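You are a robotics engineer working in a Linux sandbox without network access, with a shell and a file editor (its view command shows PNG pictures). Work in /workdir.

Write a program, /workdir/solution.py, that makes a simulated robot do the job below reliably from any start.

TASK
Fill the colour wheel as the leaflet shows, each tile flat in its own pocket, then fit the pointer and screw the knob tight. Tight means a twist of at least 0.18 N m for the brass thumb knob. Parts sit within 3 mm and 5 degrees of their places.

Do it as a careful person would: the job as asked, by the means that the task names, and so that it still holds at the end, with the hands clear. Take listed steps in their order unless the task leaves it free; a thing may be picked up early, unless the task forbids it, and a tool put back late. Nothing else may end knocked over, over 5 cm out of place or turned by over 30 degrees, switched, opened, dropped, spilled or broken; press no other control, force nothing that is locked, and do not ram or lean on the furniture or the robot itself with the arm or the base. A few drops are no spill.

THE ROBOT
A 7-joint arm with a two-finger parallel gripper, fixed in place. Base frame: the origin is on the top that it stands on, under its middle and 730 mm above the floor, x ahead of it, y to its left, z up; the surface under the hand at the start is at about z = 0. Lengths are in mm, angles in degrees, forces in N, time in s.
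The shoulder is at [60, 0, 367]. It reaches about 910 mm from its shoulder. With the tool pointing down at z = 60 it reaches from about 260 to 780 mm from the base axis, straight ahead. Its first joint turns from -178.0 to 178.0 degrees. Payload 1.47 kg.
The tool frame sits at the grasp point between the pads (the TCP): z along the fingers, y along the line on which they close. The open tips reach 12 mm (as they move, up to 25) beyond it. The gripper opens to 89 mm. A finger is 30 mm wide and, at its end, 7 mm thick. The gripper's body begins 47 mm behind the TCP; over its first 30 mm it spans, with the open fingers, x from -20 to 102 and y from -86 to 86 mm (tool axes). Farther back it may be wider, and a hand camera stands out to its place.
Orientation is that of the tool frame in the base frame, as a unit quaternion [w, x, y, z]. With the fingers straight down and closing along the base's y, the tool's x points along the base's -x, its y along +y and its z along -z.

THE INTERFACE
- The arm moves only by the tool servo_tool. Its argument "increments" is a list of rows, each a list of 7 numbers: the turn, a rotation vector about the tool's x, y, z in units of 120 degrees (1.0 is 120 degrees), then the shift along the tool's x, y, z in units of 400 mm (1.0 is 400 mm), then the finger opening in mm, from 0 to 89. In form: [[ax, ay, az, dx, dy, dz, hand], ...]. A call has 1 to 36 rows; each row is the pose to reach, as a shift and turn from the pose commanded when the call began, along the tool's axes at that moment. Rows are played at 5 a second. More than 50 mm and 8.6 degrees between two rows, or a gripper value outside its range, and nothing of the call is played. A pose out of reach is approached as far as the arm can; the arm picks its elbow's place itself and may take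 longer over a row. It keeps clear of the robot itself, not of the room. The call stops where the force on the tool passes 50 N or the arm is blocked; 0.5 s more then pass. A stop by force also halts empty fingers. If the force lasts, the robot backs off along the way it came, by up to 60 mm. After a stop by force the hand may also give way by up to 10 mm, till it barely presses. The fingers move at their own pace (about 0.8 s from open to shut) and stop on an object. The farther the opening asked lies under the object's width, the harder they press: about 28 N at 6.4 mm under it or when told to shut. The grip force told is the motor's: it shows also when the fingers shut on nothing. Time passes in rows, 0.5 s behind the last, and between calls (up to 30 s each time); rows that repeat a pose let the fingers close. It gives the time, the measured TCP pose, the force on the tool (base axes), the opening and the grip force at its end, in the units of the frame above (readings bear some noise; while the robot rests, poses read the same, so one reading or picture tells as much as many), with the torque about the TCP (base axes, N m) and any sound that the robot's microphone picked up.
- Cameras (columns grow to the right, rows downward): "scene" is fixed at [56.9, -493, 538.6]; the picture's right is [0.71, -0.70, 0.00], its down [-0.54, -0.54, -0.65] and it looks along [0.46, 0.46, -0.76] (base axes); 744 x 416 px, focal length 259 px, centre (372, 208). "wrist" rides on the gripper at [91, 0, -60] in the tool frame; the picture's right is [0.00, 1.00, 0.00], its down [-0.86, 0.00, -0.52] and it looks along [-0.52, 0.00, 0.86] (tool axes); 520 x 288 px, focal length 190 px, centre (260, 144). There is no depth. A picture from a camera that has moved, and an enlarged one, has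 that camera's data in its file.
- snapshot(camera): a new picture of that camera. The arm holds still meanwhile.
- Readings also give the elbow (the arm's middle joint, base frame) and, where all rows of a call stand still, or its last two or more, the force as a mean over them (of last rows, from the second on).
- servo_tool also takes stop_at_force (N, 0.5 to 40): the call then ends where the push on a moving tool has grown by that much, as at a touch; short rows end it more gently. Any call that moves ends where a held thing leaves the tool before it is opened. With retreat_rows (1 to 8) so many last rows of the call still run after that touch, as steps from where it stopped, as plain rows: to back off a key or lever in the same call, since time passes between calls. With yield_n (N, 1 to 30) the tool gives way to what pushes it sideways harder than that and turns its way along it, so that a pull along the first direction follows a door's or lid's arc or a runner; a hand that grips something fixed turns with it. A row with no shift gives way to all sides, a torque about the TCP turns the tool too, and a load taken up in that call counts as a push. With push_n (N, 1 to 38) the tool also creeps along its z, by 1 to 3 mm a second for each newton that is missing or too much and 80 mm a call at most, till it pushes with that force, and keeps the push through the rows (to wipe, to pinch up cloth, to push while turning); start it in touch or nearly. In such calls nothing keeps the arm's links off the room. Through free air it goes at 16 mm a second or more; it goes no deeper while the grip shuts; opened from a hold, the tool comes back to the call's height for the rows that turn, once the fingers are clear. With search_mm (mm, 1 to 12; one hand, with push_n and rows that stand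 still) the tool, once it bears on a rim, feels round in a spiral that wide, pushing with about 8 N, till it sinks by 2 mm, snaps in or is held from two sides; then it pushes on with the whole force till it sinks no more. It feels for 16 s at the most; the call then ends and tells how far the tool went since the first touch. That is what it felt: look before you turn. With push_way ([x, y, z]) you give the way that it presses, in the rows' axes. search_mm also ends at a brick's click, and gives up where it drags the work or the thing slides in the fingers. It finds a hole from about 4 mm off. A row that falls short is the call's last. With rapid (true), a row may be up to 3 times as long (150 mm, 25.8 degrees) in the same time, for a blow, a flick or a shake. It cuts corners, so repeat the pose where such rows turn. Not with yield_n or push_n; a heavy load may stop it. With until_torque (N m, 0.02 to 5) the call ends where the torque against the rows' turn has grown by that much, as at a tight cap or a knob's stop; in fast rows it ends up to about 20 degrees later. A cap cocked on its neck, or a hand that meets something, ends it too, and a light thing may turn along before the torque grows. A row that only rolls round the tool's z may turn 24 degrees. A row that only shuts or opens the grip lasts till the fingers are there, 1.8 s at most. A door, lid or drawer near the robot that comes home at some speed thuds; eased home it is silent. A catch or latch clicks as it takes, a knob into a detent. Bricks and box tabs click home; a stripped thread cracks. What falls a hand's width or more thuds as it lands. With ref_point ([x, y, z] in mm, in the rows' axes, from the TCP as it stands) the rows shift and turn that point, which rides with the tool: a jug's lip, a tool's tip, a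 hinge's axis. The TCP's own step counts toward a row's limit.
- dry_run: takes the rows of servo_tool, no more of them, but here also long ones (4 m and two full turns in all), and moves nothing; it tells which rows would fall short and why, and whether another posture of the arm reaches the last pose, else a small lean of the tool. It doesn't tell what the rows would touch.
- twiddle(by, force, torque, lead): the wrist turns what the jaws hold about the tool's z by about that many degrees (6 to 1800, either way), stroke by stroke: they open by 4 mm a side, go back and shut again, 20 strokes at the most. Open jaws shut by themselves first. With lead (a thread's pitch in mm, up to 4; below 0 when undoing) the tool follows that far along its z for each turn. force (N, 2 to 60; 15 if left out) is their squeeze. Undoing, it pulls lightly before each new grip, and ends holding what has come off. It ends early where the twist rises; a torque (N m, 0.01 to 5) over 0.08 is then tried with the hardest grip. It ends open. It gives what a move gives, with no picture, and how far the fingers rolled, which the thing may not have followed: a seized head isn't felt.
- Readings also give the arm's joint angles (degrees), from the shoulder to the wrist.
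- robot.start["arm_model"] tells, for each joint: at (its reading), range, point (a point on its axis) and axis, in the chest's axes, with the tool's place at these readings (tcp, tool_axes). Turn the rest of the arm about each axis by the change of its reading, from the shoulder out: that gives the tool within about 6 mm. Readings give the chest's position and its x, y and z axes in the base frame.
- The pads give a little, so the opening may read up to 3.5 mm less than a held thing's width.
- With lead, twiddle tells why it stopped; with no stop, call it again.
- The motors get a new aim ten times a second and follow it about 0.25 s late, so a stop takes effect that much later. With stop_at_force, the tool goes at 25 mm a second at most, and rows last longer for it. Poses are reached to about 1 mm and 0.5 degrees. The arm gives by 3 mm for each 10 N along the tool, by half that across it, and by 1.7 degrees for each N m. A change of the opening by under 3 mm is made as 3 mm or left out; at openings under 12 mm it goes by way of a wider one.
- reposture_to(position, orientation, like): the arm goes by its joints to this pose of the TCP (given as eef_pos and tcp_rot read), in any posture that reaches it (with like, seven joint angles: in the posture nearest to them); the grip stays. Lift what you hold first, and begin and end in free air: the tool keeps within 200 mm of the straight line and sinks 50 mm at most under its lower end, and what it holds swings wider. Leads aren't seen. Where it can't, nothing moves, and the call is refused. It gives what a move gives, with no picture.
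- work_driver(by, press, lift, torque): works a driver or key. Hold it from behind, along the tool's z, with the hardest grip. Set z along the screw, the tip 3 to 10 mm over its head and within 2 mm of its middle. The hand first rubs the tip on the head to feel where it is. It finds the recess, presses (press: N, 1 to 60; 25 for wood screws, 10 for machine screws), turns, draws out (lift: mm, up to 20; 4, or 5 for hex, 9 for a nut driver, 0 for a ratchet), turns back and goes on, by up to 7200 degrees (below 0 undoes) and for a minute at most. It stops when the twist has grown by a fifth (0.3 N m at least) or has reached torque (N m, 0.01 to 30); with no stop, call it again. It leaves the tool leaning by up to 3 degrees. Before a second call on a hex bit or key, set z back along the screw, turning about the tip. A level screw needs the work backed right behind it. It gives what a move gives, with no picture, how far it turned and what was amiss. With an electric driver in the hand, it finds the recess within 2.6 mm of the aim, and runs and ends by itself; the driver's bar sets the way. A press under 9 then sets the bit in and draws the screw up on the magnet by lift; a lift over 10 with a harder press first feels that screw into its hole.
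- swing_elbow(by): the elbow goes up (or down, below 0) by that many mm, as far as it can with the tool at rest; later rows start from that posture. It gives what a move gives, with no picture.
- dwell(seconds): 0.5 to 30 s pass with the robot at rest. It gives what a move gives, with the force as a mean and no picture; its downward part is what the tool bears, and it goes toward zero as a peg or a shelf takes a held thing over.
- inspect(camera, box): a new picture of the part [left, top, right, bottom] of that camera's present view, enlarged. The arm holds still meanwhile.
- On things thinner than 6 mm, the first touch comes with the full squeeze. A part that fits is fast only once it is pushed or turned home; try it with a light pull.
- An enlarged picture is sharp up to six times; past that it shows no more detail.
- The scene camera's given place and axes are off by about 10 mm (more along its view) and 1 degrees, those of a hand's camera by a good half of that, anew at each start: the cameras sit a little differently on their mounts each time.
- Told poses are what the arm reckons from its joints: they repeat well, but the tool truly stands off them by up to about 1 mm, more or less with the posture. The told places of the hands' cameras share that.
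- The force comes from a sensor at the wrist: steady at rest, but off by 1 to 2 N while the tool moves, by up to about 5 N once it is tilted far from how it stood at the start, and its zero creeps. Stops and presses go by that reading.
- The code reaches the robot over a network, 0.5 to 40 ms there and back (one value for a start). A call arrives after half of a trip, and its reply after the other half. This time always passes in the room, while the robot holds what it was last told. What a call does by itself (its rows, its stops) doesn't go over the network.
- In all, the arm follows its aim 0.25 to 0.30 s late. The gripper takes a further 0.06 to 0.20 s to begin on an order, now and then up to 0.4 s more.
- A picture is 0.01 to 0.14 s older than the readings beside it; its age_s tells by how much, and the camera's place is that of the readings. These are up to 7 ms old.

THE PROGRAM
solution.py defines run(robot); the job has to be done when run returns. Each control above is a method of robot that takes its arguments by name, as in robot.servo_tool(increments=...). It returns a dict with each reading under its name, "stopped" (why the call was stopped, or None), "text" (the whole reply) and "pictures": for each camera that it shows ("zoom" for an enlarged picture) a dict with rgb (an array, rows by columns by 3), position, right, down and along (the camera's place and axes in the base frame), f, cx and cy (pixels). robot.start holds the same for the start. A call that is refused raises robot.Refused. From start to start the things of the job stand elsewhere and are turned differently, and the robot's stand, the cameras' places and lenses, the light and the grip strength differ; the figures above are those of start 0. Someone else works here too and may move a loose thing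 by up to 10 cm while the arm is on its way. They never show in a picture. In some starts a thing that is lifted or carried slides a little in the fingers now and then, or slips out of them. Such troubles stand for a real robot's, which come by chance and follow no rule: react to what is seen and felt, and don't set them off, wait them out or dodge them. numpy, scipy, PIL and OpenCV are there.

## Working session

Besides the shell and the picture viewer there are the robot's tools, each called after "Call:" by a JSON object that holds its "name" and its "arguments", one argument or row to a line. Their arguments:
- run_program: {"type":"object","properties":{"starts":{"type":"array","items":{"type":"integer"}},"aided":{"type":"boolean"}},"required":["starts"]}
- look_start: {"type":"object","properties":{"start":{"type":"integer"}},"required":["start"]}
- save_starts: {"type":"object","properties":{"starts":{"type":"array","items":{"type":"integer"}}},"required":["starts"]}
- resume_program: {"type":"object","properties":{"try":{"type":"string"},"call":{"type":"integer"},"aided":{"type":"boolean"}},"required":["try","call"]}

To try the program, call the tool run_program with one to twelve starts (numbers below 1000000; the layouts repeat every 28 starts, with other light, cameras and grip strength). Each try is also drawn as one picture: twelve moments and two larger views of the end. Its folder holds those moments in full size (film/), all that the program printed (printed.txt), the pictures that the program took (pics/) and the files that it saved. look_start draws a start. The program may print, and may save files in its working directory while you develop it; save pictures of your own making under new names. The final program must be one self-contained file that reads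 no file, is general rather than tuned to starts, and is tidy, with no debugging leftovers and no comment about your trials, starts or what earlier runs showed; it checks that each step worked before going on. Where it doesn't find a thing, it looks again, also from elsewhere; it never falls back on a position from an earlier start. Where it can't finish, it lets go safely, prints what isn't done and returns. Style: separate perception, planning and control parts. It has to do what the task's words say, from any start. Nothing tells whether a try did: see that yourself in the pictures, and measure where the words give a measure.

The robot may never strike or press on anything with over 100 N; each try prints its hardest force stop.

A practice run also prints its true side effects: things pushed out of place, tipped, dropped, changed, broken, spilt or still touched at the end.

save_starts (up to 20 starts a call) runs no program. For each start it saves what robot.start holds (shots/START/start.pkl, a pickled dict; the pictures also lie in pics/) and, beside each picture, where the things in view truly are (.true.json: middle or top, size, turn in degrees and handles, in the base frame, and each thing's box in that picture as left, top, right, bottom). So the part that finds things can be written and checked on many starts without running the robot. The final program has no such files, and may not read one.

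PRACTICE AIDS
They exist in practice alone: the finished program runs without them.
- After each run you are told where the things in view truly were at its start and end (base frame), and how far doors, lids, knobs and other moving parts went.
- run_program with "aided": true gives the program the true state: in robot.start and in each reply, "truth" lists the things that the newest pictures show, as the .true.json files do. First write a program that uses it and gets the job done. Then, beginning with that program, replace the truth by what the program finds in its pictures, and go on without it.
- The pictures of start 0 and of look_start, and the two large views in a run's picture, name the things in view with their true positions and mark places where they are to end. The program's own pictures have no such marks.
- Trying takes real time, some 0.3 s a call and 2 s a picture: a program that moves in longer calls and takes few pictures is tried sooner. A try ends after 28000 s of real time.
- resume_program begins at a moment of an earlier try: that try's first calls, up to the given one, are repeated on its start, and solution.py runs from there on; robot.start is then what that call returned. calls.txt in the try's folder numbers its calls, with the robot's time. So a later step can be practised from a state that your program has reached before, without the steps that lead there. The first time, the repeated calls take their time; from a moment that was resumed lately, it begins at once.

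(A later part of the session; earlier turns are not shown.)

```bash
cd /workdir/dev; cat src/60_job.py
```

```text
# ======================================================================================
# The job
# ======================================================================================

ATTEMPTS = 8
# Places to look at, in the mat's frame: along its middle, along its near side, and beyond.
SURVEY = [(-420, 0), (-140, 0), (140, 0), (420, 0)]
WIDER_SURVEY = [(250, -200), (0, -190), (-250, -200), (-500, -150), (-380, 170), (380, 170), (500, -150)]
WRIST_SWING = 160.0        # how far the last joint is turned either way
TIGHT = 0.2                # the twist, in N m, that the knob has to stand
NIPPED_UP = 0.28           # the twist that it is given if the pads hold


def close_view(name):
    """From how far a part is viewed closely, and how many mm the picture's height spans."""
    return (260.0, 270.0) if name == "pointer" else (180.0, 140.0)


@dataclass
class Load:
    """The part in the hand, its pose in the tool frame, and its seat in the wheel's frame."""
    name: str
    held: np.ndarray
    seat: np.ndarray = None


class Job:
    def __init__(self, robot):
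        self.arm = Arm(robot.start)
        self.hand, self.planner = Hand(robot, self.arm), Planner(self.arm)
        self.site = self.load = self.left_at = None
        self.tried_grips, self.tried_sights = [], []
        self.tight = False

    # ---- Getting about and looking

    def spheres(self, opening=None):
        spheres = hand_spheres(opening or max(self.hand.opening, 14.0))
        if self.load is None:
            return spheres
        corners = apply(self.load.held, np.vstack(convex_pieces(self.load.name)))
        return np.vstack([spheres, np.c_[corners, np.ones(len(corners))]])

    def untwist(self, solids):
        """Takes the arm to the open space above the table, and there into its plain posture."""
        polar = self.arm.to_polar(self.hand.aim[None])
        polar[0, 1:] = 390, 300, np.clip(polar[0, 3], -90, 90), 0, 0
        goal = self.arm.from_polar(polar)[0]
        self.hand.play(self.planner.route(self.hand.aim, goal, self.spheres(), solids))
        if self.hand.tool[2, 3] > 180:
            self.hand.straighten(goal)

    def travel(self, goal, opening=None, without=None):
        """Follows a clear route, and undoes any twist that the arm takes on where there is room for that."""
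        hand, spheres = self.hand, self.spheres(opening)
        solids = self.site.solids(without or (self.load and self.load.name))
        if hand.twist > 45 or abs(hand.joints[6]) > 170:
            self.untwist(solids)
        hand.follow(self.planner.route(hand.aim, goal, spheres, solids), opening)
        if 25 < hand.twist < 60 and (apply(goal, spheres[:, :3])[:, 2] - spheres[:, 3]).min() > 75:
            hand.straighten(goal)

    def look_at(self, target, distance, height=None, slant=0.0, others=(), twist=None):
        """Takes the hand camera to where it shows the target, and a picture this many mm high."""
        opening = None if self.load else (89.0 if height is None else 60.0)
        twist = self.arm.to_polar(self.hand.aim[None])[0, 3] if twist is None else twist
        goal = self.planner.viewpoint(self.hand.mount, target, distance, slant, others, twist,
                                      self.spheres(opening), self.site.solids())
        self.travel(goal, opening)
        return self.hand.look(None if height is None else target, height)

    def on_mat(self, x, y):
        return apply(self.site.mat, (x, y, 0))

    # ---- The survey

    def take_bearings(self):
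        """Finds the wheel and the mat from afar, and raises the arm into its working posture."""
        scene = self.hand.look_from_scene()
        polar = self.arm.to_polar(self.hand.tool[None])
        polar[0, 1:3] = 360, 340
        self.hand.move(pose(self.hand.tool[:3, :3], self.arm.from_polar(polar)[0, :3, 3]), 89.0)
        polar[0, 3] = np.copysign(90, polar[0, 3])
        self.hand.straighten(self.arm.from_polar(polar)[0])
        for look in (lambda: scene, self.hand.look_from_scene, self.hand.look):
            view = look()
            wheel = find_wheel(view)
            if wheel is not None:
                self.site = Site(laid_flat(wheel, MAT_TOP), find_mat([view], wheel))
                return
        raise Setback("the wheel is not in sight")

    def calibrate(self):
        """Views the wheel from several poses to learn how the hand camera sits; returns the views."""
        site, views, guesses = self.site, [], []
        self.hand.mount_error = np.eye(4)
        side = np.copysign(1, self.arm.to_polar(self.hand.aim[None])[0, 3])
        for offset, distance, twist in ((0, 300, 90), (50, 200, 45), (0, 260, 0), (-50, 200, -45), (0, 300, -90)):
            target = apply(site.wheel, (0, 0, WALL_TOP)) + offset * site.mat[:3, 0]
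            view = self.look_at(target, distance, twist=side * twist)
            wheel = find_wheel(view)
            if wheel is not None:
                views, guesses, site.wheel = views + [view], guesses + [wheel], laid_flat(wheel, MAT_TOP)
        if len(views) < 4:
            raise Setback("the wheel showed in too few views")
        mount_error, wheel, shares = calibrate_mount(views, guesses)
        if min(shares) < 0.7:
            raise Setback("the views of the wheel disagree")
        self.hand.mount_error, site.wheel = mount_error, wheel
        for view in views:
            view.camera = view.camera @ mount_error
        return views

    def survey(self):
        if self.site is None:
            self.take_bearings()
        site, views = self.site, self.calibrate()
        site.mat = find_mat(views, site.wheel)
        site.leaflet, site.palette = find_leaflet(views, site.mat), Palette(views, site.mat)
        for view in views[::2]:
            site.note(view)
        for x, y in SURVEY:
            site.note(self.look_at(self.on_mat(x, y), 380))
        for x, y in WIDER_SURVEY:
            loose = site.loose()
            if len(loose) == len(PARTS) and max(sighting.doubt for sighting in loose.values()) < 3.5:
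                break
            self.glance(self.on_mat(x, y))

    def glance(self, target, slant=0.0):
        """Notes what lies round the target, if the camera can be brought there."""
        try:
            self.site.note(self.look_at(target, 300, slant=slant))
        except Setback as setback:
            print(f"could not look round: {setback}")

    # ---- Finding things again

    def relocate_wheel(self):
        site = self.site
        last = apply(site.wheel, (0, 0, WALL_TOP))
        for target, slant in ((last, 0), (last, 25), (self.on_mat(-120, 0), 0), (self.on_mat(120, 0), 0)):
            view = self.clear_of_parts(self.look_at(target, 330, slant=slant))
            wheel = find_wheel(view, site.fitted)
            if wheel is not None:
                site.wheel, _ = refine_wheel(view, laid_flat(wheel, MAT_TOP), site.fitted, (6, 4, 2))
                return
        raise Setback("the wheel is not in sight")

    def clear_of_parts(self, view):
        """The view without the held part and the fitted pointer, which hide walls of the wheel."""
        if self.load:
            view = view.without(convex_pieces(self.load.name), view.tool @ self.load.held)
        if "pointer" in self.site.fitted:
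            view = view.without(convex_pieces("pointer"), self.site.wheel @ seat_of("pointer"))
        return view

    def track_wheel(self, view, reaches):
        """The wheel's pose as this close view has it, or None if it is not where it was."""
        wheel, share = refine_wheel(self.clear_of_parts(view), self.site.wheel, self.site.fitted,
                                    reaches, (5, 5, 1, 0.2, 0.2, 3))
        if share < 0.55:
            return None
        self.site.wheel = laid_flat(wheel, MAT_TOP)
        return wheel

    def find(self, name):
        """A close sighting of a loose part: where it was last seen or let go, near there, or anywhere."""
        site, known = self.site, self.site.loose().get(name)
        places = [self.left_at] + ([known.blob.place] if known else [])
        for place in places + [self.on_mat(*spot) for spot in SURVEY + WIDER_SURVEY]:
            if place is not None:
                self.glance(place)
            known = site.loose().get(name)
            if known is not None:
                view = self.look_at(known.blob.place, *close_view(name))
                site.forget(known.blob.place)
                site.note(view)
                seen = site.loose().get(name)
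                if seen is not None and seen.blob.view is view:
                    self.left_at = None
                    return seen
        raise Setback(f"the {name} is not in sight")

    def pointer_on_stud(self):
        """The pose of the pointer if it was let go on the stud and is there, however turned; else None."""
        if self.left_at is None or norm(self.left_at[:2] - self.site.wheel[:2, 3]) > 30:
            return None
        self.relocate_wheel()
        seat = self.site.wheel @ seat_of("pointer")
        view = self.look_at(seat[:3, 3], *close_view("pointer"))
        guess = max((seat @ turn(z=spin) for spin in range(0, 180, 3)), key=lambda at: blade_contrast(view, at))
        part, share = refine_seated("pointer", view, self.site.palette, guess)
        return laid_flat(part, seat[2, 3]) if share > 0.6 else None

    def measure(self, name):
        """The pose of a loose part, from views on as many sides as it takes to be sure of it."""
        if name == "pointer" and (part := self.pointer_on_stud()) is not None:
            return part
        blobs = [self.find(name).blob]
        place, part, share = blobs[0].place, None, 0.0
        above = blobs[0].view.eye - place
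        for sides, slant in enumerate((45, 45, 45) if name == "knob" else (35, 35, 25), 1):
            view = self.look_at(place, *close_view(name), slant, [above] + self.tried_sights[-3:])
            self.tried_sights.append(view.eye - place)
            blob = best_blob_near(name, view, self.site.palette, self.site.wheel, place)
            blobs += [blob] if blob else []
            if len(blobs) > 1 and (sides == 3 or (blob and name != "knob")):
                part, share = measure_part(name, blobs, self.site.palette)
                if share > 0.85:
                    break
        if share < 0.6:
            raise Setback(f"the outline of the {name} is unclear")
        return laid_flat(part, part[2, 3]) if tilt_of(part) < (6 if name == "knob" else 3) else part

    # ---- Picking up and setting down

    def pick(self, name):
        site, hand, handle = self.site, self.hand, handle_of(name)
        part = self.measure(name)
        spins = {"pointer": (0, 180), "knob": range(0, 360, 45) if tilt_of(part) < 1 else ()}.get(name, (0,))
        seats = [site.wheel @ seat_of(name) @ turn(z=spin) for spin in spins]
        grip, seat = self.planner.choose_grip(name, part, seats, site.solids(name), self.tried_grips)
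        self.tried_grips.append(part @ grip)
        self.travel(part @ grip @ shift(z=-BACK_OFF), handle.width + 2 * FINGER_GAP, without=name)
        view = hand.look(apply(part, (0, 0, handle.height / 2)), 160 if name == "pointer" else 110)
        part, share = refine_lying(name, [view], site.palette, part, (3, 3, 0.3, 0.3, 0.3, 4))
        if share < 0.55:
            raise Setback(f"the {name} is no longer where it was")
        if hand.feel(part @ grip):
            raise Setback(f"the fingers met something on their way to the {name}")
        hand.set_opening(0.0)
        pinch = (0, 0, handle.height)
        offset = apply(inv(hand.tool) @ part, pinch) - apply(inv(grip), pinch)
        self.load = Load(name, shift(*offset * (1, 0, 1)) @ inv(grip), None if seat is None else inv(site.wheel) @ seat)
        if not self.still_holds():
            raise Setback(f"the fingers shut to {hand.opening} mm on the {name}")
        site.forget(apply(part, (0, 0, handle.height / 2)))
        if name == "pointer" and not site.pointer_rests:
            site.pointer_rests = [block(laid_flat(part, MAT_TOP), (-70, 70), (-15, 15), (0, 8))]

    def still_holds(self):
        return abs(self.hand.opening - handle_of(self.load.name).width + 0.5) < 3

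    def check_load(self, view):
        """Measures how the load sits in the fingers, which may have changed on the way.

        The knob mirrors the fingers, so its outline cannot follow a large slide; then it is taken anew.
        """
        load, palette = self.load, self.site.palette
        held, share = refine_held(load.name, view, palette, load.held)
        if share < 0.8 and load.name != "knob":
            slid, slid_share = refine_held(load.name, view, palette, load.held, looseness=4)
            if slid_share > share + 0.05:
                held, share = slid, slid_share
        if share > 0.5:
            load.held = held
        elif load.name != "knob" or len(self.tried_grips) < 4:
            load.seat = None
            raise Setback(f"it is unclear how the {load.name} sits in the fingers")

    def let_go(self):
        """Opens the fingers a little and draws the hand back along them."""
        if self.load is not None:
            self.left_at = np.r_[(self.hand.tool @ self.load.held)[:2, 3], MAT_TOP]
        self.load = None
        self.hand.set_opening(max(self.hand.opening, 14.0) + FINGER_GAP)
        self.hand.settle()
        self.hand.withdraw(22)
        self.hand.move(self.hand.aim @ shift(z=-30), 60.0)

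    def set_down(self):
        """Stands the load on a free patch of the mat."""
        site, hand, load = self.site, self.hand, self.load
        rest = self.planner.choose_rest(load.name, load.held, hand.tool[:3, 3], site.mat, site.solids(load.name))
        self.travel(shift(z=BACK_OFF) @ rest @ inv(load.held))
        if not hand.feel(shift(z=5) @ rest @ inv(load.held)):
            hand.feel(shift(z=-8) @ rest @ inv(load.held), speed=5.0, force=3.0)
        if (hand.tool @ load.held)[2, 3] > rest[2, 3] + 15:
            self.glance(rest[:3, 3])
            raise Setback(f"the {load.name} met something on its way down")
        self.let_go()

    # ---- Fitting

    def tool_at_seat(self, wheel, height):
        """The tool pose that holds the load this high over its seat."""
        return wheel @ shift(z=height) @ self.load.seat @ inv(self.load.held)

    def height_over_seat(self, wheel):
        return (inv(wheel @ self.load.seat) @ self.hand.tool @ self.load.held)[2, 3]

    def sight_seat(self, span, reaches):
        """Measures the load and the wheel in one picture; returns the wheel's pose, or None."""
        view = self.hand.look(apply(self.hand.tool @ self.load.held, (0, 0, -span / 20)), span)
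        self.check_load(view)
        return self.track_wheel(view, reaches)

    def bring_over_seat(self):
        """Carries the load to just above the pocket or the stud, wherever the wheel stands by then."""
        hand, load = self.hand, self.load
        low = handle_of(load.name).entry + 6
        high = max(CRUISE_HEIGHT + 2 - MAT_TOP - load.seat[2, 3], low + 8)
        for _ in range(3):
            self.travel(self.tool_at_seat(self.site.wheel, high))
            wheel = self.sight_seat(190, (8, 5, 3, 1.5))
            if wheel is not None:
                hand.move(self.tool_at_seat(wheel, high))
                if hand.feel(self.tool_at_seat(wheel, low), speed=25.0):
                    raise Setback(f"the {load.name} met something above its seat")
                return
            self.relocate_wheel()
        raise Setback("the wheel does not stay in place")

    def touch_down(self):
        """Lines the load up by sight and lowers it to a light touch; returns the wheel's pose."""
        hand, name = self.hand, self.load.name
        entry = handle_of(name).entry
        wheel = self.sight_seat(170 if name == "pointer" else 110, (7, 4, 2, 1.2))
        if wheel is None:
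            raise Setback("the wheel has moved")
        hand.move(self.tool_at_seat(wheel, entry + 4))
        hand.feel(self.tool_at_seat(wheel, -1.5), speed=4.0, force=3.0)
        return wheel

    def lift_off(self, wheel, touched_at):
        """Raises a load that stayed on the edge; an early touch shows that it slid down in the fingers."""
        load, entry = self.load, handle_of(self.load.name).entry
        if touched_at > entry + 0.5:
            sight = (load.held - self.hand.mount)[:3, 3]
            load.held = shift(*sight * (entry - touched_at) / (self.hand.tool[2, :3] @ sight)) @ load.held
        self.hand.move(shift(z=max(entry + 5 - self.height_over_seat(wheel), 4)) @ self.hand.aim)

    def insert(self):
        """Works a tile into its pocket, or the pointer down the stud, and lets go.

        A tile that will not go in is let go on the wall, where it either drops in or is taken anew.
        """
        name = self.load.name
        inside = max(2.0, handle_of(name).entry - 8)
        self.bring_over_seat()
        for tries_left in (2, 1, 0):
            wheel = self.touch_down()
            touched_at = self.height_over_seat(wheel)
            sank = self.hand.search(4.0 if touched_at > 3.5 else 2.0) if touched_at > inside else 0.0
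            height = self.height_over_seat(wheel)
            if height <= inside or (height < 6 and sank > 3) or (height < 9 and not tries_left):
                return self.let_go()
            self.lift_off(wheel, touched_at)
        self.load.seat = None
        raise Setback(f"the {name} does not go in")

    def start_thread(self):
        """Works the knob on to the stud and gives it a turn; lets go if a light pull shows that it holds."""
        hand, load = self.hand, self.load
        self.bring_over_seat()
        hand.roll(-WRIST_SWING - hand.joints[6], speed=100.0)
        hand.settle()
        load.seat = seat_of("knob") @ turn(z=bearing((inv(self.site.wheel) @ hand.tool @ load.held)[:, 0]))
        unloaded = hand.weigh()
        wheel = self.touch_down()
        touched_at = self.height_over_seat(wheel)
        if touched_at > THREAD_LENGTH + 1.5:
            hand.search(5.0)
        if abs(self.height_over_seat(wheel) - THREAD_LENGTH) < 3.5:
            hand.roll(2 * WRIST_SWING, push_n=5)
            hand.settle(5 * GIVE)
            at_rest = hand.aim
            hand.feel(shift(z=6) @ at_rest, speed=3.0, force=4.0)
            if hand.weigh() < unloaded - 2:
                hand.play([at_rest])
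                return self.let_go()
        self.lift_off(wheel, touched_at)
        load.seat = None
        raise Setback("the knob does not take the thread")

    def reach_for_knob(self):
        """Puts the open fingers round the knob on the stud, wherever the wheel stands by then."""
        hand, opening = self.hand, 2 * KNOB_RADIUS + 2 * FINGER_GAP

        def grip():
            knob = self.site.wheel @ seat_of("knob") @ shift(z=2.5)
            spin = bearing(knob[:2, 3] - self.arm.shoulder[:2]) + WRIST_SWING / 2
            return shift(*knob[:3, 3]) @ turn(z=spin) @ grips_on("knob")[0][0]

        for _ in range(3):
            self.travel(grip() @ shift(z=-BACK_OFF), opening)
            if self.track_wheel(hand.look(self.site.wheel[:3, 3], 230), (8, 5, 3, 1.5)) is not None:
                hand.move(grip() @ shift(z=-25))
                if hand.feel(grip()):
                    raise Setback("the fingers met something on their way to the knob")
                return
            self.relocate_wheel()
        raise Setback("the wheel does not stay in place")

    def tighten(self):
        """Screws the knob down, lining the hand up anew every few turns, then nips it up and tries it."""
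        hand = self.hand
        for _ in range(5):
            self.reach_for_knob()
            if hand.twiddle(900, TIGHT):
                hand.twiddle(90, NIPPED_UP)
                self.tight = hand.twiddle(30, TIGHT)
            self.let_go()
            if self.tight:
                return
        raise Setback("the knob does not get tight")

    def sits_right(self, name, view):
        """Whether a view shows the part in its place, given that the wheel is where it was."""
        site = self.site
        site.fitted.append(name)
        wheel = self.track_wheel(view, (4, 2, 1.2))
        site.fitted.pop()
        if wheel is None:
            return False
        for upper in {"pointer", "knob"} & set(site.fitted):
            if PARTS.index(upper) > PARTS.index(name):
                view = view.without(convex_pieces(upper), wheel @ seat_of(upper))
        part, share = refine_seated(name, view, site.palette, wheel @ seat_of(name))
        distance, angle = apart(wheel @ seat_of(name), part)
        return share > 0.6 and distance < 2.2 and angle < 3.5

    def seat_middle(self, name):
        return apply(self.site.wheel @ seat_of(name), (0, 0, 8))

    def looks_seated(self, name):
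        """Whether the part looks right from where the hand is."""
        return self.sits_right(name, self.hand.look(self.seat_middle(name), close_view(name)[1]))

    def proves_seated(self, name):
        """Whether the part looks right from close by and from the side."""
        self.relocate_wheel()
        return self.sits_right(name, self.look_at(self.seat_middle(name), *close_view(name), slant=40))

    def review(self):
        """Looks at all that was fitted once more, and counts what no longer sits right as not done."""
        self.relocate_wheel()
        doubtful = [name for name in tuple(self.site.fitted) if not self.looks_seated(name)]
        for name in doubtful:
            if not self.proves_seated(name):
                self.site.fitted.remove(name)

    def fit(self, name):
        for _ in range(4):
            if self.load is None:
                self.pick(name)
            if self.load.seat is not None:
                break
            self.set_down()
        else:
            raise Setback(f"no grip on the {name} serves to fit it")
        if name == "knob":
            self.start_thread()
        else:
            self.insert()
            if not (self.looks_seated(name) or self.proves_seated(name)):
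                raise Setback(f"the {name} does not sit right")
        self.site.fitted.append(name)
        self.tried_grips, self.tried_sights, self.left_at = [], [], None

    # ---- The whole

    def recover(self):
        """Gets the hand free after a setback."""
        hand = self.hand
        if self.load is not None and not self.still_holds():
            self.let_go()
        elif hand.tool[2, 3] < CRUISE_HEIGHT + 20:
            hand.settle()
            if self.load is None:
                hand.withdraw(25)
            else:
                hand.play([shift(z=15) @ hand.aim])

    def persist(self, step, *arguments):
        for attempt in range(ATTEMPTS):
            try:
                if attempt:
                    self.recover()
                return step(*arguments)
            except Setback as setback:
                print(f"setback: {setback}")
        raise Setback("too many setbacks")

    def complete(self):
        self.persist(self.survey)
        for _ in range(2):
            for name in TILE_COLOURS:
                if name not in self.site.fitted:
                    self.persist(self.fit, name)
            self.persist(self.review)
            if len(self.site.fitted) == len(TILE_COLOURS):
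                break
        self.persist(self.fit, "pointer")
        self.persist(self.fit, "knob")
        self.persist(self.tighten)
        self.persist(self.review)

    def stand_clear(self):
        if self.load is not None:
            self.set_down()
        if self.site is not None:
            self.look_at(self.site.wheel[:3, 3], 330)


def run(robot):
    job = Job(robot)
    for step in (job.complete, lambda: job.persist(job.stand_clear)):
        try:
            step()
        except Setback as setback:
            print(f"giving up: {setback}")
    undone = (job.site.unfitted() if job.site else list(PARTS)) + ([] if job.tight else ["tightening"])
    print(f"not done: {', '.join(undone)}" if undone else "done: the wheel is full, the pointer on, the knob tight")
```

```bash
cd /workdir/dev; cat src/40_planning.py src/45_site.py
```

```text
# ======================================================================================
# Planning: reach and clearance
# ======================================================================================

DOWNWARD = turn(x=180)
ROW_SHIFT, ROW_TURN = 45.0, 8.0
CRUISE_HEIGHT = 100.0      # the hand and its load travel above this, and so above all loose things
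BACK_OFF = 40.0            # the length of the straight way in to a grip and out of it
FINGER_GAP = 11.0          # the room beside each finger on the way in
STEEPEST_LEAN = 55.0       # how far the tool may lean when it sets a part down
REGRIP_COST = 45.0         # what it costs to set a part down and take it again


class Arm:
    """The arm's kinematics, for many poses at once."""

    def __init__(self, start):
        model = start["arm_model"]
        chest = pose(np.array(start["chest axes"]).T, start["chest position"])
        self.rest = np.array(model["at"])
        self.limits = np.array(model["range"])
        self.points = apply(chest, model["point"])
        self.axes = unit(np.array(model["axis"]) @ chest[:3, :3].T)
        self.tool = chest @ pose(np.array(model["tool_axes"]).T, model["tcp"])
        self.shoulder = self.points[0]

    def forward(self, joints):
        """The tool's pose and each joint's point and axis."""
        rotation, offset = np.eye(3)[None], np.zeros((len(joints), 3))
        points, axes = [], []
        for angle, point, axis in zip(np.radians(joints - self.rest).T, self.points, self.axes):
            points.append(rotation @ point + offset)
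            axes.append(np.broadcast_to(rotation @ axis, offset.shape))
            rotation = rotation @ Rotation.from_rotvec(angle[:, None] * axis).as_matrix()
            offset = points[-1] - rotation @ point
        moved = np.tile(np.eye(4), (len(joints), 1, 1))
        moved[:, :3, :3], moved[:, :3, 3] = rotation, offset
        return moved @ self.tool, np.stack(points, 1), np.stack(axes, 1)

    def inverse(self, tools):
        """Elbow-up joint angles for these poses, the joints' points, and which are reached."""
        polar = self.to_polar(tools)
        joints = np.tile([0.0, 20, 0, 120, 0, 40, 0], (len(tools), 1))
        joints[:, 0], joints[:, 6] = polar[:, 0], -polar[:, 3]
        upright = 1e-4 * np.array([0, 0, 1, 0, 0.5, 0, 0])
        for _ in range(30):
            reached, points, axes = self.forward(joints)
            turned = tools[:, :3, :3] @ reached[:, :3, :3].transpose(0, 2, 1)
            error = np.c_[(tools - reached)[:, :3, 3] / 300, Rotation.from_matrix(turned).as_rotvec()]
            effect = np.concatenate([np.cross(axes, reached[:, None, :3, 3] - points) / 300, axes], 2)
            step = np.linalg.solve(effect @ effect.transpose(0, 2, 1) + np.diag(upright + 2e-3),
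                                   effect @ error[..., None] - (upright * np.radians(joints))[..., None])
            step = np.degrees(step[..., 0])
            joints += step / np.maximum(1, np.abs(step).max(axis=1, keepdims=True) / 20)
            joints = np.clip(joints, self.limits[:, 0], self.limits[:, 1])
        return joints, points, norm(error, axis=1) < 0.004

    def strain(self, joints):
        """A cost that grows as the arm nears its limits, stretches out or twists."""
        base, _, roll, elbow, forearm, _, hand = np.abs(joints.T)
        return (np.maximum(base - 125, 0) + np.maximum(elbow - 172, 0) * 2 + np.maximum(38 - elbow, 0) * 2
                + np.maximum(-35 - joints[:, 1], 0) + np.maximum(10 - joints[:, 5], 0) * 0.25
                + np.maximum(hand - 110, 0) * 0.5 + hand * 0.02 + (roll + forearm) * 0.08)

    def to_polar(self, tools):
        """Bearing, radius and height about the shoulder, the hand's twist, and its lean."""
        offsets = tools[:, :2, 3] - self.shoulder[:2]
        bearings = bearing(offsets.T)
        local = Rotation.from_euler("z", -bearings[:, None], degrees=True).as_matrix() @ tools[:, :3, :3]
        lean = unit(np.cross(-UP, local[:, :, 2])) * angle_between(-UP, local[:, :, 2])[:, None]
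        upright = Rotation.from_rotvec(-lean, degrees=True).as_matrix() @ local
        return np.c_[bearings, norm(offsets, axis=1), tools[:, 2, 3],
                     bearing(upright[:, :, 0].T), lean[:, :2]]

    def from_polar(self, polar):
        around, radius, height, twist = polar[:, :4].T
        rotations = (Rotation.from_euler("z", around[:, None], degrees=True)
                     * Rotation.from_rotvec(np.c_[polar[:, 4:], 0 * around], degrees=True)
                     * Rotation.from_euler("z", twist[:, None], degrees=True))
        tools = np.tile(np.eye(4), (len(polar), 1, 1))
        tools[:, :3, :3] = rotations.as_matrix() @ DOWNWARD[:3, :3]
        tools[:, :3, 3] = np.c_[self.shoulder[0] + radius * np.cos(np.radians(around)),
                                self.shoulder[1] + radius * np.sin(np.radians(around)), height]
        return tools


@dataclass
class Solid:
    """A box about its pose whose sides are grown by a radius; with no width, a cylinder."""
    pose: np.ndarray
    half: tuple
    radius: float = 0.0

    def distance(self, points):
        beyond = np.abs((points - self.pose[:3, 3]) @ self.pose[:3, :3]) - self.half
        sideways = (norm(np.maximum(beyond[..., :2], 0), axis=-1)
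                    + np.minimum(beyond[..., :2].max(axis=-1), 0) - self.radius)
        return (np.hypot(np.maximum(sideways, 0), np.maximum(beyond[..., 2], 0))
                + np.minimum(np.maximum(sideways, beyond[..., 2]), 0))


def block(frame, xs, ys, zs):
    low, high = np.array([xs, ys, zs], float).T
    return Solid(frame @ shift(*(low + high) / 2), tuple((high - low) / 2))


def cylinder(frame, radius, bottom, top):
    return Solid(frame @ shift(z=(bottom + top) / 2), (0, 0, (top - bottom) / 2), radius)


TABLE = block(np.eye(4), (-2000, 2000), (-2000, 2000), (-100, 0))
ROBOT_STAND = [block(np.eye(4), (-140, 140), (-135, 225), (70, 104)), cylinder(np.eye(4), 112, 0, 75),
               cylinder(shift(60, 0), 78, 100, 440), cylinder(shift(-100, 190), 50, 100, 1000)]


def wheel_solids(wheel):
    return [cylinder(wheel, WHEEL_RADIUS, 0, WALL_TOP), cylinder(wheel, PILLAR_RADIUS, 0, PILLAR_TOP),
            cylinder(wheel, STUD_RADIUS, 0, STUD_TOP)]


def part_solids(name, placed, doubt=0.0):
    if name == "pointer":
        return [block(placed, (-BLADE_LENGTH, BLADE_LENGTH), (-7 - doubt, 7 + doubt), (0, BLADE_THICKNESS)),
                cylinder(placed, HUB_RADIUS + doubt, 0, HUB_HEIGHT)]
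    if name == "knob":
        return [cylinder(placed, KNOB_RADIUS + doubt, 0, KNOB_HEIGHT)]
    return [cylinder(placed, 22 + doubt, 0, TILE_THICKNESS), cylinder(placed, PEG_RADIUS + doubt, 0, PEG_TOP)]


def leaflet_solid(leaflet, mat):
    """The leaflet with its stand; if it has not been seen, all the space where it may be."""
    if leaflet is None:
        return block(mat @ shift(0, MAT_SIZE[1] / 2 + 15, -MAT_TOP) @ turn(x=LEAFLET_LEAN),
                     (-290, 290), (0, LEAFLET_SIZE[1] + 25), (-250, 0))
    half = LEAFLET_SIZE[0] / 2 + 5
    return block(leaflet, (-half, half), (-10, LEAFLET_SIZE[1] + 5), (-250, 4))


def mat_solids(mat):
    """The mat, and the space well beyond it, where walls and other desk things may stand."""
    x, y = np.array(MAT_SIZE) / 2
    far, up = 2000, (-100, 2000)
    solids = [block(mat, (-x, x), (-y, y), (-MAT_TOP, 0)), block(mat, (-far, far), (y + 210, far), up)]
    for end in (mat, mat @ np.diag([-1.0, 1, 1, 1])):
        solids += [block(end, (x + 260, far), (-far, far), up), block(end, (x + 80, far), (y + 90, far), (0, 200))]
    return solids


def steps_between(start, end, longest=ROW_SHIFT, widest=ROW_TURN):
    """Poses along the straight way from start to end, no more than one row apart."""
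    step = difference(start, end)
    count = int(np.ceil(max(norm(step[:3]) / longest, norm(step[3:]) / widest, 1e-3)))
    return [start @ nudge(step * k / count) for k in range(1, count + 1)]


def sight_room(target, directions):
    """How far the lines of sight that leave a target in these directions pass from the robot's stand."""
    heights = np.array([90.0, 110, 160, 220, 300])[:, None, None] - target[2]
    points = target + directions * heights / np.maximum(directions[:, 2:], 0.2)
    return np.min([solid.distance(points) for solid in ROBOT_STAND], axis=(0, 1))


def grips_on(name):
    """The tool poses, in a part's frame, that pinch its handle; and by how much each is pitched."""
    handle = handle_of(name)
    spins = (0, 180) if name == "pointer" else range(0, 360, 10)
    pitches = (0, 15, -15, 30, -30) + {"pointer": (), "knob": (45, 60, 75, 90, 125)}.get(name, (-38, 45))
    grips = []
    for spin, pitch in itertools.product(spins, pitches):
        sine, cosine = np.sin(np.radians(pitch)), np.cos(np.radians(pitch))
        depth = (handle.finger_room - (15 - 10 * abs(sine)) * abs(sine)) / cosine if pitch < 60 else 0.0
        depth = max(depth, 6.0)
        grips.append(shift(z=handle.height) @ turn(z=spin) @ DOWNWARD @ turn(y=pitch)
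                     @ shift(10 * sine, 0, depth - finger_tip(handle.width)))
    return np.array(grips), np.tile(pitches, len(spins))


class Planner:
    """Chooses poses and routes that the arm reaches and that keep clear of the given solids."""

    def __init__(self, arm):
        self.arm = arm

    def assess(self, tools, spheres, solids):
        """For each tool pose: the room between each solid and the spheres or the arm, and the strain."""
        joints, points, reached = self.arm.inverse(tools)
        centres = spheres[:, :3] @ tools[:, :3, :3].transpose(0, 2, 1) + tools[:, None, :3, 3]
        forearm = [points[:, 3] + (points[:, 4] - points[:, 3]) * part for part in (0, 0.5, 0.75, 1)]
        centres = np.concatenate([centres, np.stack(forearm + [points[:, 6]], 1)], 1)
        radii = np.r_[spheres[:, 3], 90, 55, 55, 55, 55]
        rooms = np.stack([(solid.distance(centres) - radii).min(axis=1) for solid in solids], 1)
        return rooms, np.where(reached, self.arm.strain(joints), np.inf)

    def viewpoint(self, mount, target, distance, slant, others, twist, spheres, solids):
        """A tool pose that shows the target above the fingers.

        The line of sight is about slant off the vertical and keeps away from the other directions.
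        """
        sight = (mount @ turn(x=12))[:3, 2]
        leans = [(0, 0)] + [point[:2] for lean in (12, 24, 36, 48) for point in ring(lean, count=8)]
        offset = np.asarray(target[:2]) - self.arm.shoulder[:2]
        polar = np.array([(bearing(offset), 1, 0, spin, *lean)
                          for spin in np.arange(-120, 121, 15) for lean in leans])
        costs, poses = [], []
        for scale in (1.0, 1.3, 1.7):
            tools = self.arm.from_polar(polar)
            backwards = -tools[:, :3, :3] @ sight
            tools[:, :3, 3] = target + backwards * distance * scale - tools[:, :3, :3] @ mount[:3, 3]
            crowding = sum(np.maximum(slant + 5 - angle_between(backwards, other), 0) for other in others)
            poses.append(tools)
            costs.append(np.abs(angle_between(backwards, UP) - slant) + 2 * crowding
                         + 2 * np.maximum(35 - sight_room(target, backwards), 0)
                         + 0.5 * norm(polar[:, 4:], axis=1) + 40 * (scale - 1)
                         + 0.15 * np.abs(self.arm.to_polar(tools)[:, 3] - twist))
        poses, costs = np.concatenate(poses), np.concatenate(costs)
        best, best_cost = None, np.inf
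        for batch in np.array_split(np.argsort(costs), 20):
            if costs[batch[0]] >= best_cost:
                break
            rooms, strain = self.assess(poses[batch], spheres, solids)
            totals = np.where(rooms.min(axis=1) > 15, costs[batch] + strain, np.inf)
            if totals.min() < best_cost:
                best, best_cost = poses[batch[totals.argmin()]], totals.min()
        if best is None:
            raise Setback(f"no pose to look at {np.round(target)} from")
        return best

    def work_cost(self, tools, opening, solids, rise=5):
        """What it costs to work at each of these poses, drawn back from it, and raised above it."""
        stations = np.concatenate([tools, tools @ shift(z=-BACK_OFF), shift(z=rise) @ tools])
        rooms, strain = self.assess(stations, hand_spheres(opening), solids)
        costs = np.where(rooms.min(axis=1) > 1, strain + np.maximum(10 - rooms, 0).sum(axis=1), np.inf)
        return costs.reshape(3, -1).max(axis=0)

    def choose_grip(self, name, part, seats, solids, tried):
        """The best grip on a part, and the seat it serves: None if it needs a second grip.

        Tool poses that were tried before are shunned, and make one more regrip less welcome.
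        """
        grips, pitches = grips_on(name)
        width, tools = handle_of(name).width, part @ grips
        picking = self.work_cost(tools, width + 2 * FINGER_GAP, solids) + 0.4 * np.abs(pitches)
        for tool in tried:
            if norm(tool[:3, 3] - part[:3, 3]) < 60:
                picking += 0.4 * np.maximum(50 - angle_between(tools[:, :3, 0], tool[:3, 0]), 0)
        if not np.isfinite(picking).any():
            raise Setback(f"no grip on the {name} is in reach")
        steady = np.abs(pitches) <= (0 if name == "knob" else 30)
        placing = np.full((len(seats) + 1, len(grips)), np.inf)
        placing[-1] = REGRIP_COST * (10 if name == "pointer" else 1 + len(tried))
        for row, seat in enumerate(seats):
            placing[row, steady] = (self.work_cost(seat @ grips[steady], width + FINGER_GAP, solids, rise=70)
                                    + 3 * np.maximum(np.abs(pitches[steady]) - 15, 0))
        seat, grip = np.unravel_index((picking + placing).argmin(), placing.shape)
        return grips[grip], (*seats, None)[seat]

    def choose_rest(self, name, held, near, mat, solids):
        """A pose on a free patch of the mat where a held part can be set down and taken again.

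        The part stands as upright there as the grip allows.
        """
        corners, fingers = np.vstack(convex_pieces(name)), held[2, :3]
        lean = turn(*unit(np.cross(fingers, -UP)) * max(angle_between(fingers, -UP) - STEEPEST_LEAN, 0))
        lean = shift(z=-apply(lean, corners)[:, 2].min()) @ lean
        reach = norm(corners[:, :2], axis=1).max() + (12 if tilt_of(lean) < 1 else 40)
        spots = level_grid((0, 0), 420, 20, 0).reshape(-1, 3)
        spots = apply(mat, spots[(np.abs(spots[:, :2]) < np.array(MAT_SIZE) / 2 - reach).all(axis=1)])
        standing = [solid for solid in solids if solid.pose[2, 3] > MAT_TOP]
        room = np.min([solid.distance(spots + 5 * UP) for solid in standing], axis=0)
        radius = norm(spots[:, :2] - self.arm.shoulder[:2], axis=1)
        costs = (3 * np.maximum(reach - room, 0) + 0.2 * np.maximum(np.abs(radius - 450) - 130, 0)
                 + 0.01 * norm(spots - near, axis=1))
        choices = list(itertools.product(np.argsort(costs)[:25], range(0, 360, 30)))
        rests = np.array([shift(*spots[spot]) @ turn(z=spin) @ lean for spot, spin in choices])
        totals = (self.work_cost(rests @ inv(held), handle_of(name).width + 2 * FINGER_GAP, solids)
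                  + [costs[spot] for spot, _ in choices])
        if not np.isfinite(totals).any():
            raise Setback(f"no place to set the {name} down")
        return rests[totals.argmin()]

    def route(self, start, goal, spheres, solids):
        """The rows of a short way from start to goal, at cruising height and clear of the solids."""
        first, last = self.arm.to_polar(np.array([start, goal]))
        cruise = CRUISE_HEIGHT + max((spheres[:, 3] - spheres[:, :3] @ end[2, :3]).max() for end in (start, goal))
        top = max(first[2], last[2], cruise)
        heights = sorted({cruise, top, top + 40, top + 100, max(top, 340)})
        shapes = itertools.product(heights, (0, 0.5, 1), (0, 80, -80), (0, 70))
        routes = [self.trace(first, last, *shape) for shape in shapes]
        lengths = [np.r_[0, np.cumsum(norm(np.diff(route[:, :3, 3], axis=0), axis=1))] for route in routes]
        effort = [length[-1] + 3 * route[:, 2, 3].max() for length, route in zip(lengths, routes)]
        best, least_lack = None, 8.0
        for index in np.argsort(effort, kind="stable"):
            route, length = routes[index], lengths[index][:, None]
            rooms, strain = self.assess(route, spheres, solids)
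            wanted = np.minimum(rooms[0] + 0.1 * length, rooms[-1] + 0.1 * (length[-1] - length))
            lack = np.max(np.minimum(wanted, 12) - 2 - rooms) if np.isfinite(strain[1:]).all() else np.inf
            if lack < least_lack:
                best, least_lack = route, lack
            if lack <= 0:
                break
        if best is None:
            raise Setback(f"no clear way to {np.round(goal[:3, 3])}")
        return self.thin_out(best)

    def trace(self, first, last, height, curve, bow, stand_off):
        """Close poses that rise to a height, cross over and come down.

        The crossing is straight at curve 0 and goes round the arm's base at 1, bowed outwards by bow.
        An end near the base is left or reached from stand_off farther out.
        """
        lifted, arrived = first.copy(), last.copy()
        for end in (lifted, arrived):
            end[1] += stand_off * (end[1] < 330)
            end[2] = max(end[2], height)
        ends = self.arm.from_polar(np.array([lifted, arrived]))
        count = int(max(apart(*ends)[0] / 12, np.abs(arrived - lifted)[[0, 3, 4, 5]].sum() / 2.5)) + 2
        part = np.linspace(0, 1, count)[:, None]
        across = lifted + (arrived - lifted) * part
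        straight = self.arm.to_polar(ends[0] + (ends[1] - ends[0]) * part[..., None])
        straight[:, 0] = np.unwrap(straight[:, 0], period=360)
        if abs(straight[-1, 0] - arrived[0]) > 180:
            curve = 1
        across[:, :2] = curve * across[:, :2] + (1 - curve) * straight[:, :2]
        across[:, 1] += bow * np.sin(np.pi * part[:, 0]) * min(1, count / 15)
        rise = np.linspace(first, lifted, int(norm(lifted - first) / 12) + 2)
        fall = np.linspace(arrived, last, int(norm(last - arrived) / 12) + 2)
        return self.arm.from_polar(np.vstack([rise, across, fall]))

    @staticmethod
    def thin_out(route):
        """Keeps poses a row apart, and the doubled ones that mark the corners."""
        rows = [route[0]]
        for here, onward in zip(route[1:], route[2:]):
            distance, angle = apart(rows[-1], onward)
            corner = max(apart(here, onward)) < 1e-3 and max(apart(rows[-1], here)) > 1e-3
            if distance > ROW_SHIFT or angle > ROW_TURN or corner:
                rows += [here] * (2 if corner else 1)
        return rows[1:] + [route[-1]]


class Site:
    """What is known of the things on the table, and the solids that they put in the way."""

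    def __init__(self, wheel, mat):
        self.wheel, self.mat = wheel, mat
        self.leaflet = self.palette = None
        self.fitted, self.sightings, self.pointer_rests = [], [], []

    def unfitted(self):
        return [name for name in PARTS if name not in self.fitted]

    def loose(self):
        return assign_parts(self.unfitted(), self.sightings)

    def solids(self, without=None):
        solids = [TABLE, *ROBOT_STAND, *wheel_solids(self.wheel), *mat_solids(self.mat),
                  leaflet_solid(self.leaflet, self.mat), *self.pointer_rests]
        for name in self.fitted:
            solids += part_solids(name, self.wheel @ seat_of(name))
        for name, sighting in self.loose().items():
            if name != without:
                placed = shift(*sighting.blob.place[:2], MAT_TOP) @ turn(z=bearing(sighting.pose[:, 0]))
                solids += part_solids(name, placed, doubt=6.0)
        return solids

    def is_open_to(self, view, place):
        """Whether a loose part could lie at this place and be seen there from above."""
        x, y, _ = apply(inv(self.mat), place)
        sight = view.eye - place
        line = place + sight * np.linspace(0, 0.8, 40)[:, None]
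        return (abs(x) < MAT_SIZE[0] / 2 + 200 and abs(y + 50) < MAT_SIZE[1] / 2 + 200
                and norm(place[:2]) > 125 and place[0] > min(0, 100 - abs(place[1]) * 0.8)
                and angle_between(sight, UP) < 58 and sight_room(place, unit(sight)[None])[0] > 0
                and leaflet_solid(self.leaflet, self.mat).distance(line).min() > -5)

    def accepts(self, name, blob):
        """Whether a patch can be this loose part, and is not what is already in the wheel."""
        taken = [*self.fitted, "yellow"] if name == "knob" else self.fitted
        seats = [apply(self.wheel @ seat_of(other), (5, 0, TILE_THICKNESS)) for other in taken
                 if other in TILE_COLOURS and name != "pointer"]
        middle = blob.view.project(blob.place)
        return self.is_open_to(blob.view, blob.place) and all(
            norm(blob.view.back_project(middle, seat[2]) - seat) > 20 for seat in seats)

    def note(self, view):
        """Replaces what was known of the patch of table that a view shows well by what it shows now."""
        def shown(place):
            around = view.project(place + ring(45.0, count=8))
            return view.shows(around[None]).all() and self.is_open_to(view, place)

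        self.sightings = [sighting for sighting in self.sightings if not shown(sighting.blob.place)]
        self.sightings += sight_parts(self.unfitted(), view, self.palette, self.wheel, self.accepts)

    def forget(self, place):
        self.sightings = [sighting for sighting in self.sightings if norm((sighting.blob.place - place)[:2]) > 30]
```

```bash
cd /workdir/dev; cat src/34_parts.py src/36_close.py
```

```text
# ======================================================================================
# Perception: the loose parts
# ======================================================================================

COMPASS = ring(1.0, count=32)[:, :2]


class Palette:
    """Tells colours apart in the light at hand, by taking the mat for grey."""

    def __init__(self, views, mat):
        self.mat = mat
        spots = level_grid((0, 0), 420, 12, 0).reshape(-1, 3)
        spots = apply(mat, spots[np.abs(spots[:, 1]) < MAT_SIZE[1] / 2 - 15])[None]
        seen = np.vstack([view.read(view.rgb, view.project(spots))[view.shows(view.project(spots))]
                          for view in views]) + 1
        darker = seen[seen.min(axis=1) < np.percentile(seen.min(axis=1), 55)]
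        self.gains = 1 / np.median(darker / darker.mean(axis=1, keepdims=True), axis=0)

    def colours(self, view, blur=0.8):
        return chroma(cv2.GaussianBlur(view.rgb, (0, 0), blur) * self.gains)

    def wood(self, view, colours):
        """The colour that the table has in this view."""
        usual = np.array([0.11, 0.29], np.float32)
        pixels = np.dstack(np.meshgrid(*(np.arange(0, size, 4) for size in colours.shape[1::-1])))
        beyond = (np.abs(apply(inv(self.mat), view.back_project(pixels, 0))[..., :2])
                  - np.array(MAT_SIZE) / 2).max(axis=2)
        picked = colours[::4, ::4][(beyond > 10) & (beyond < 200)]
        picked = picked[norm(picked - usual, axis=1) < 0.09]
        return np.median(picked, axis=0) if len(picked) > 200 else None


def off_paint(name, colours):
    """How far colours lie off a tile's hue, and how strong they are beside its paint."""
    paint = chroma(np.array(TILE_COLOURS[name], np.float32))
    return colours @ unit(paint[::-1] * (-1, 1)), colours @ paint / (paint @ paint)


def colour_misfit(name, colour):
    """How unlike a tile's paint a colour is; gloss may make it paler, but keeps its hue."""
    sideways, strength = off_paint(name, colour)
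    return float(np.hypot(sideways / 0.02, np.log(max(strength, 0.01)) / 0.25))


def brassiness(colours, wood):
    """Positive where the colour is a deeper or greener yellow than the table's."""
    deeper = (colours - (0.0, 0.17) if wood is None else colours - wood) @ unit(np.array([-0.35, 1.0]))
    return np.minimum(deeper - 0.055, colours[..., 1] - 0.8 * np.abs(colours[..., 0]))


def darkness(view):
    return -np.log(view.rgb.max(axis=2) + 12)


def mask_of(name, view, colours, wood, leeway):
    """Where a view has the look of this part, and the areas in square mm that it may cover."""
    if name == "pointer":
        dark = cv2.morphologyEx(cv2.GaussianBlur(darkness(view), (0, 0), 0.7), cv2.MORPH_TOPHAT,
                                np.ones_like(view.disc(36)))
        return ((dark > 0.3) & (colours @ (0.6, 0.8) < 0.13)).astype(np.uint8), (1200, 7000)
    if name == "knob":
        mask = cv2.morphologyEx((brassiness(colours, wood) > 0).astype(np.uint8), cv2.MORPH_CLOSE, view.disc(3))
        cv2.drawContours(mask, cv2.findContours(mask, cv2.RETR_EXTERNAL, cv2.CHAIN_APPROX_NONE)[0], -1, 1, -1)
        return cv2.morphologyEx(mask, cv2.MORPH_OPEN, view.disc(5)), (350, 1600)
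    sideways, strength = off_paint(name, colours)
    mask = (np.abs(sideways) < leeway * (0.04 if is_tint(name) else 0.06)) & (strength > 0.5) & (strength < 2)
    if wood is not None:
        mask &= norm(colours - wood, axis=2) > 0.04
    mask = cv2.morphologyEx(mask.astype(np.uint8), cv2.MORPH_CLOSE, np.ones((3, 3)))
    return cv2.morphologyEx(mask, cv2.MORPH_OPEN, view.disc(3, least=5)), (1200, 6000)


@dataclass
class Blob:
    """A patch of a view that may be a part."""
    view: View
    outline: np.ndarray
    colour: np.ndarray
    place: np.ndarray

    def extents(self):
        """How far the patch reaches in each direction, and where nothing hides its end."""
        reach = self.outline @ COMPASS.T
        ends = self.outline[reach.argmax(axis=0)]
        return reach.max(axis=0), self.view.shows(ends[:, None] + 2.5 * COMPASS[::4]).all(axis=1)


def find_blobs(names, view, palette, wheel):
    """Yields the name and the patch for all that looks like one of these parts and shows well.

    What a glossy tile mirrors shifts its hue, so each is also sought with more leeway.
    """
    colours = palette.colours(view)
    wood = palette.wood(view, colours)
    leeways = [(name, 1.0) for name in names] + [(name, 2.0) for name in names if name in TILE_COLOURS]
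    for name, leeway in leeways:
        mask, (least, most) = mask_of(name, view, colours, wood, leeway)
        for contour in cv2.findContours(mask & view.free, cv2.RETR_EXTERNAL, cv2.CHAIN_APPROX_NONE)[0]:
            hull = cv2.convexHull(contour)[:, 0].astype(float)
            ground = view.back_project(hull, MAT_TOP + WALL_TOP + 4)
            if norm(ground.mean(axis=0)[:2] - wheel[:2, 3]) > RIM_INSIDE:
                ground = view.back_project(hull, MAT_TOP + 6)
            if least < cv2.contourArea(ground[:, :2].astype(np.float32)) < most:
                inside = cv2.drawContours(np.zeros_like(mask), [contour], 0, 1, -1) & mask
                blob = Blob(view, hull, np.median(colours[inside > 0], axis=0),
                            (ground.min(axis=0) + ground.max(axis=0)) / 2)
                if blob.extents()[1].mean() > 0.6:
                    yield name, blob


def lying_turns(tilts, spins):
    """Orientations with each of the tilts in all directions, and each of the spins."""
    axes = [axis for tilt in tilts for axis in ring(tilt, count=12 if tilt % 180 else 1)]
    return np.array([turn(*axis) @ turn(z=spin) for axis in axes for spin in spins])


TILE_TURNS = lying_turns((0, 20), range(0, 360, 10))
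POINTER_TURNS = lying_turns((0,), range(0, 180, 6))
KNOB_TURNS = lying_turns((0, 20, 40, 60, 90, 180), (0,))


def fit_outline(name, blobs, count):
    """Poses at which a part fills the outlines of its patches, each with its misfit in mm."""
    turns, tilt_spread = {"pointer": (POINTER_TURNS, 3), "knob": (KNOB_TURNS, 90)}.get(name, (TILE_TURNS, 15))
    corners = np.vstack(convex_pieces(name))
    middle = (corners.min(axis=0) + corners.max(axis=0)) / 2
    anchor = np.mean([blob.place for blob in blobs], axis=0)
    extents = [blob.extents() for blob in blobs]

    def misses(points):
        return [((blob.view.project(points) @ COMPASS[clear].T).max(axis=-2) - reach[clear])
                * blob.view.pixel_size(blob.place) for blob, (reach, clear) in zip(blobs, extents)]

    def cost(errors, axis):
        return np.log1p(errors ** 2).mean(axis=-1) + 0.03 * (angle_between(axis, UP) / tilt_spread) ** 2

    def refine(orientation):
        def placed(values):
            return shift(*anchor) @ nudge(values) @ orientation @ shift(*-middle)

        def residuals(values):
            return np.concatenate(misses(apply(placed(values), corners)))

        values = solve(residuals, np.zeros(6), (30, 30, 6 * len(blobs) ** 2, tilt_spread, tilt_spread, 20), 1.5)
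        return placed(values), float(np.sqrt(np.expm1(cost(residuals(values), placed(values)[:3, 2]))))

    rough = misses((corners - middle) @ turns[:, :3, :3].transpose(0, 2, 1) + anchor)
    centred = [errors - errors @ COMPASS[clear] @ np.linalg.pinv(COMPASS[clear])
               for errors, (_, clear) in zip(rough, extents)]
    likeliest = np.argsort(cost(np.hstack(centred), turns[:, :3, 2]))[:count]
    return sorted((refine(turns[index]) for index in likeliest), key=lambda result: result[1])


@dataclass
class Sighting:
    """A part as one view shows it; the lower the doubt, the better shape and colour match."""
    name: str
    blob: Blob
    pose: np.ndarray
    doubt: float


def blade_contrast(view, placed):
    """How much darker the pointer's middle line is than what lies on either side; a shadow's is not."""
    lines = view.project(apply(placed, [[(x, y, 3) for x in range(-60, 61, 10)] for y in (0, -24, 24)]))
    levels = [np.median(row[shown]) for row, shown in zip(view.read(darkness(view), lines), view.shows(lines))
              if shown.any()]
    return levels[0] - max(levels[1:]) if len(levels) == 3 else 0.0


def sight_parts(names, view, palette, wheel, accepts):
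    """The sightings of these parts in a view, among the patches that the given function accepts."""
    sightings = []
    for name, blob in find_blobs(names, view, palette, wheel):
        colour_doubt = colour_misfit(name, blob.colour) if name in TILE_COLOURS else 0.0
        if colour_doubt < 4.5 and accepts(name, blob):
            placed, misfit = fit_outline(name, [blob], 3)[0]
            allowed = (1.5 if name == "pointer" else 0.6) + 0.25 * view.pixel_size(blob.place)
            hidden = 1 - blob.extents()[1].mean()
            doubt = 0.6 * colour_doubt + misfit / allowed + 3 * hidden
            if (misfit < 2.5 * allowed and -15 < placed[2, 3] < 70
                    and (name != "pointer" or blade_contrast(view, placed) > 0.28)):
                sightings.append(Sighting(name, blob, placed, doubt))
    return sightings


def best_blob_near(name, view, palette, wheel, place):
    """Of the patches about this place, the one that has most nearly the part's shape, or None."""
    near = [blob for _, blob in find_blobs([name], view, palette, wheel) if norm(blob.place - place) < 40]
    return min(near, key=lambda blob: fit_outline(name, [blob], 3)[0][1], default=None)


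def assign_parts(names, sightings):
    """Shares the sighted things out among the parts, one each; gives each part's best sighting."""
    things = []
    for sighting in sorted(sightings, key=lambda sighting: sighting.doubt):
        if sighting.name in names:
            same = [thing for thing in things if norm(thing[0].blob.place - sighting.blob.place) < 24]
            if same:
                same[0].append(sighting)
            else:
                things.append([sighting])
    unseen = 5.0
    doubts = [[min((s.doubt for s in thing if s.name == name), default=unseen) for thing in things]
              for name in names]
    doubts = np.minimum(np.reshape(doubts, (len(names), len(things))), unseen)
    return {names[row]: next(s for s in things[column] if s.name == names[row])
            for row, column in zip(*linear_sum_assignment(doubts)) if doubts[row, column] < unseen}


def silhouette(pieces, view, placed):
    """Samples on the outline that convex pieces show in a view, in their own frame."""
    samples = []
    for corners in pieces:
        pixels = view.project(apply(placed, corners)).astype(np.float32)
        hull = cv2.convexHull(pixels, clockwise=True, returnPoints=False)[:, 0]
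        points, directions = sample_outline(corners[hull], 1.5)
        others = view.cover([other for other in pieces if other is not corners], placed)
        hidden = view.read(cv2.dilate(others, np.ones((5, 5))), view.project(apply(placed, points))[None])[0]
        samples.append((points[hidden == 0], directions[hidden == 0]))
    return tuple(np.vstack(part) for part in zip(*samples))


def likeness(name, view, palette, placed):
    """An image that is higher on this part than on what lies around it."""
    if name == "pointer":
        return 0.6 * darkness(view)
    colours = palette.colours(view, blur=0.5)
    if name == "knob":
        return 4 * brassiness(colours, palette.wood(view, colours))
    inside = colours[view.cover(convex_pieces(name), placed) & view.free > 0]
    if len(inside) < 50:
        raise Setback(f"the {name} is out of sight")
    paint = np.median(inside, axis=0)
    if colour_misfit(name, paint) > 5:
        paint = chroma(np.array(TILE_COLOURS[name], np.float32))
    return -np.minimum(norm(colours - paint, axis=2) / min(norm(paint), 0.35), 1.1) ** 2


def fit_part(name, views, palette, place, spread, reaches, pieces=None):
    """Fits the parameters of place, which gives a part's pose, to its outline in close views."""
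    start = place(np.zeros(len(spread)))
    images = [likeness(name, view, palette, start) for view in views]
    paints = [view.rgb if name == "pointer" else opponents(view.rgb * palette.gains) for view in views]
    pieces = pieces or convex_pieces(name)

    def search(poses, reach):
        return [find_edges(view, image, silhouette(pieces, view, at), at, reach, 0.08).centred(paint)
                for view, image, paint, at in zip(views, images, paints, poses)]

    values, shares = fit_edges(search, lambda step: [place(step)] * len(views), spread, reaches)
    return place(values), np.mean(shares)


def refine_lying(name, views, palette, guess, spread=(5, 5, 5, 10, 10, 10)):
    """The pose of a part near a guess, and the share of its outline that agrees."""
    middle = shift(z=handle_of(name).height / 2)
    return fit_part(name, views, palette, lambda step: guess @ middle @ nudge(step) @ inv(middle),
                    spread, (5, 3, 2, 1.2))


def measure_part(name, blobs, palette):
    """The pose that best explains a part's patches in views from several sides, and its agreement."""
    guesses = []
    for guess, _ in fit_outline(name, blobs, len(KNOB_TURNS) if name == "knob" else 8):
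        axes = slice(2 if name == "knob" else 0, 3)
        if all(np.abs(guess - other)[:3, axes].max() > 0.2 for other in guesses):
            guesses.append(guess)
    fits = [refine_lying(name, [blob.view for blob in blobs], palette, guess) for guess in guesses[:6]]
    return max(fits, key=lambda fit: fit[1] - tilt_of(fit[0]) / 1000)


def refine_seated(name, view, palette, seat):
    """The pose of a part near its seat; of a tile, only what stands above the walls is matched."""
    pieces = convex_pieces(name)
    if name in TILE_COLOURS:
        pieces[0][:, 2] = np.maximum(pieces[0][:, 2], WALL_TOP - POCKET_FLOOR - 0.5)
    return fit_part(name, [view], palette, lambda step: seat @ nudge(step),
                    (2, 2, 0.5, 1, 1, 4), (4, 2, 1.2), pieces)


def refine_held(name, view, palette, held, looseness=1.0):
    """The pose in the tool frame of a part that may have slid or swung between the pads."""
    pinch = shift(*apply(held, (0, 0, handle_of(name).height)))

    def place(step):
        return view.tool @ pinch @ shift(*step[:3]) @ turn(y=step[3]) @ inv(pinch) @ held @ turn(z=step[4])

    spread = (1.0 * looseness, 0.3, 0.15 * looseness ** 2, 0.5 * looseness ** 2, 3 * looseness)
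    placed, share = fit_part(name, [view], palette, place, spread, (3 * looseness, 2 * looseness, 2, 1.2))
    return inv(view.tool) @ placed, share
```

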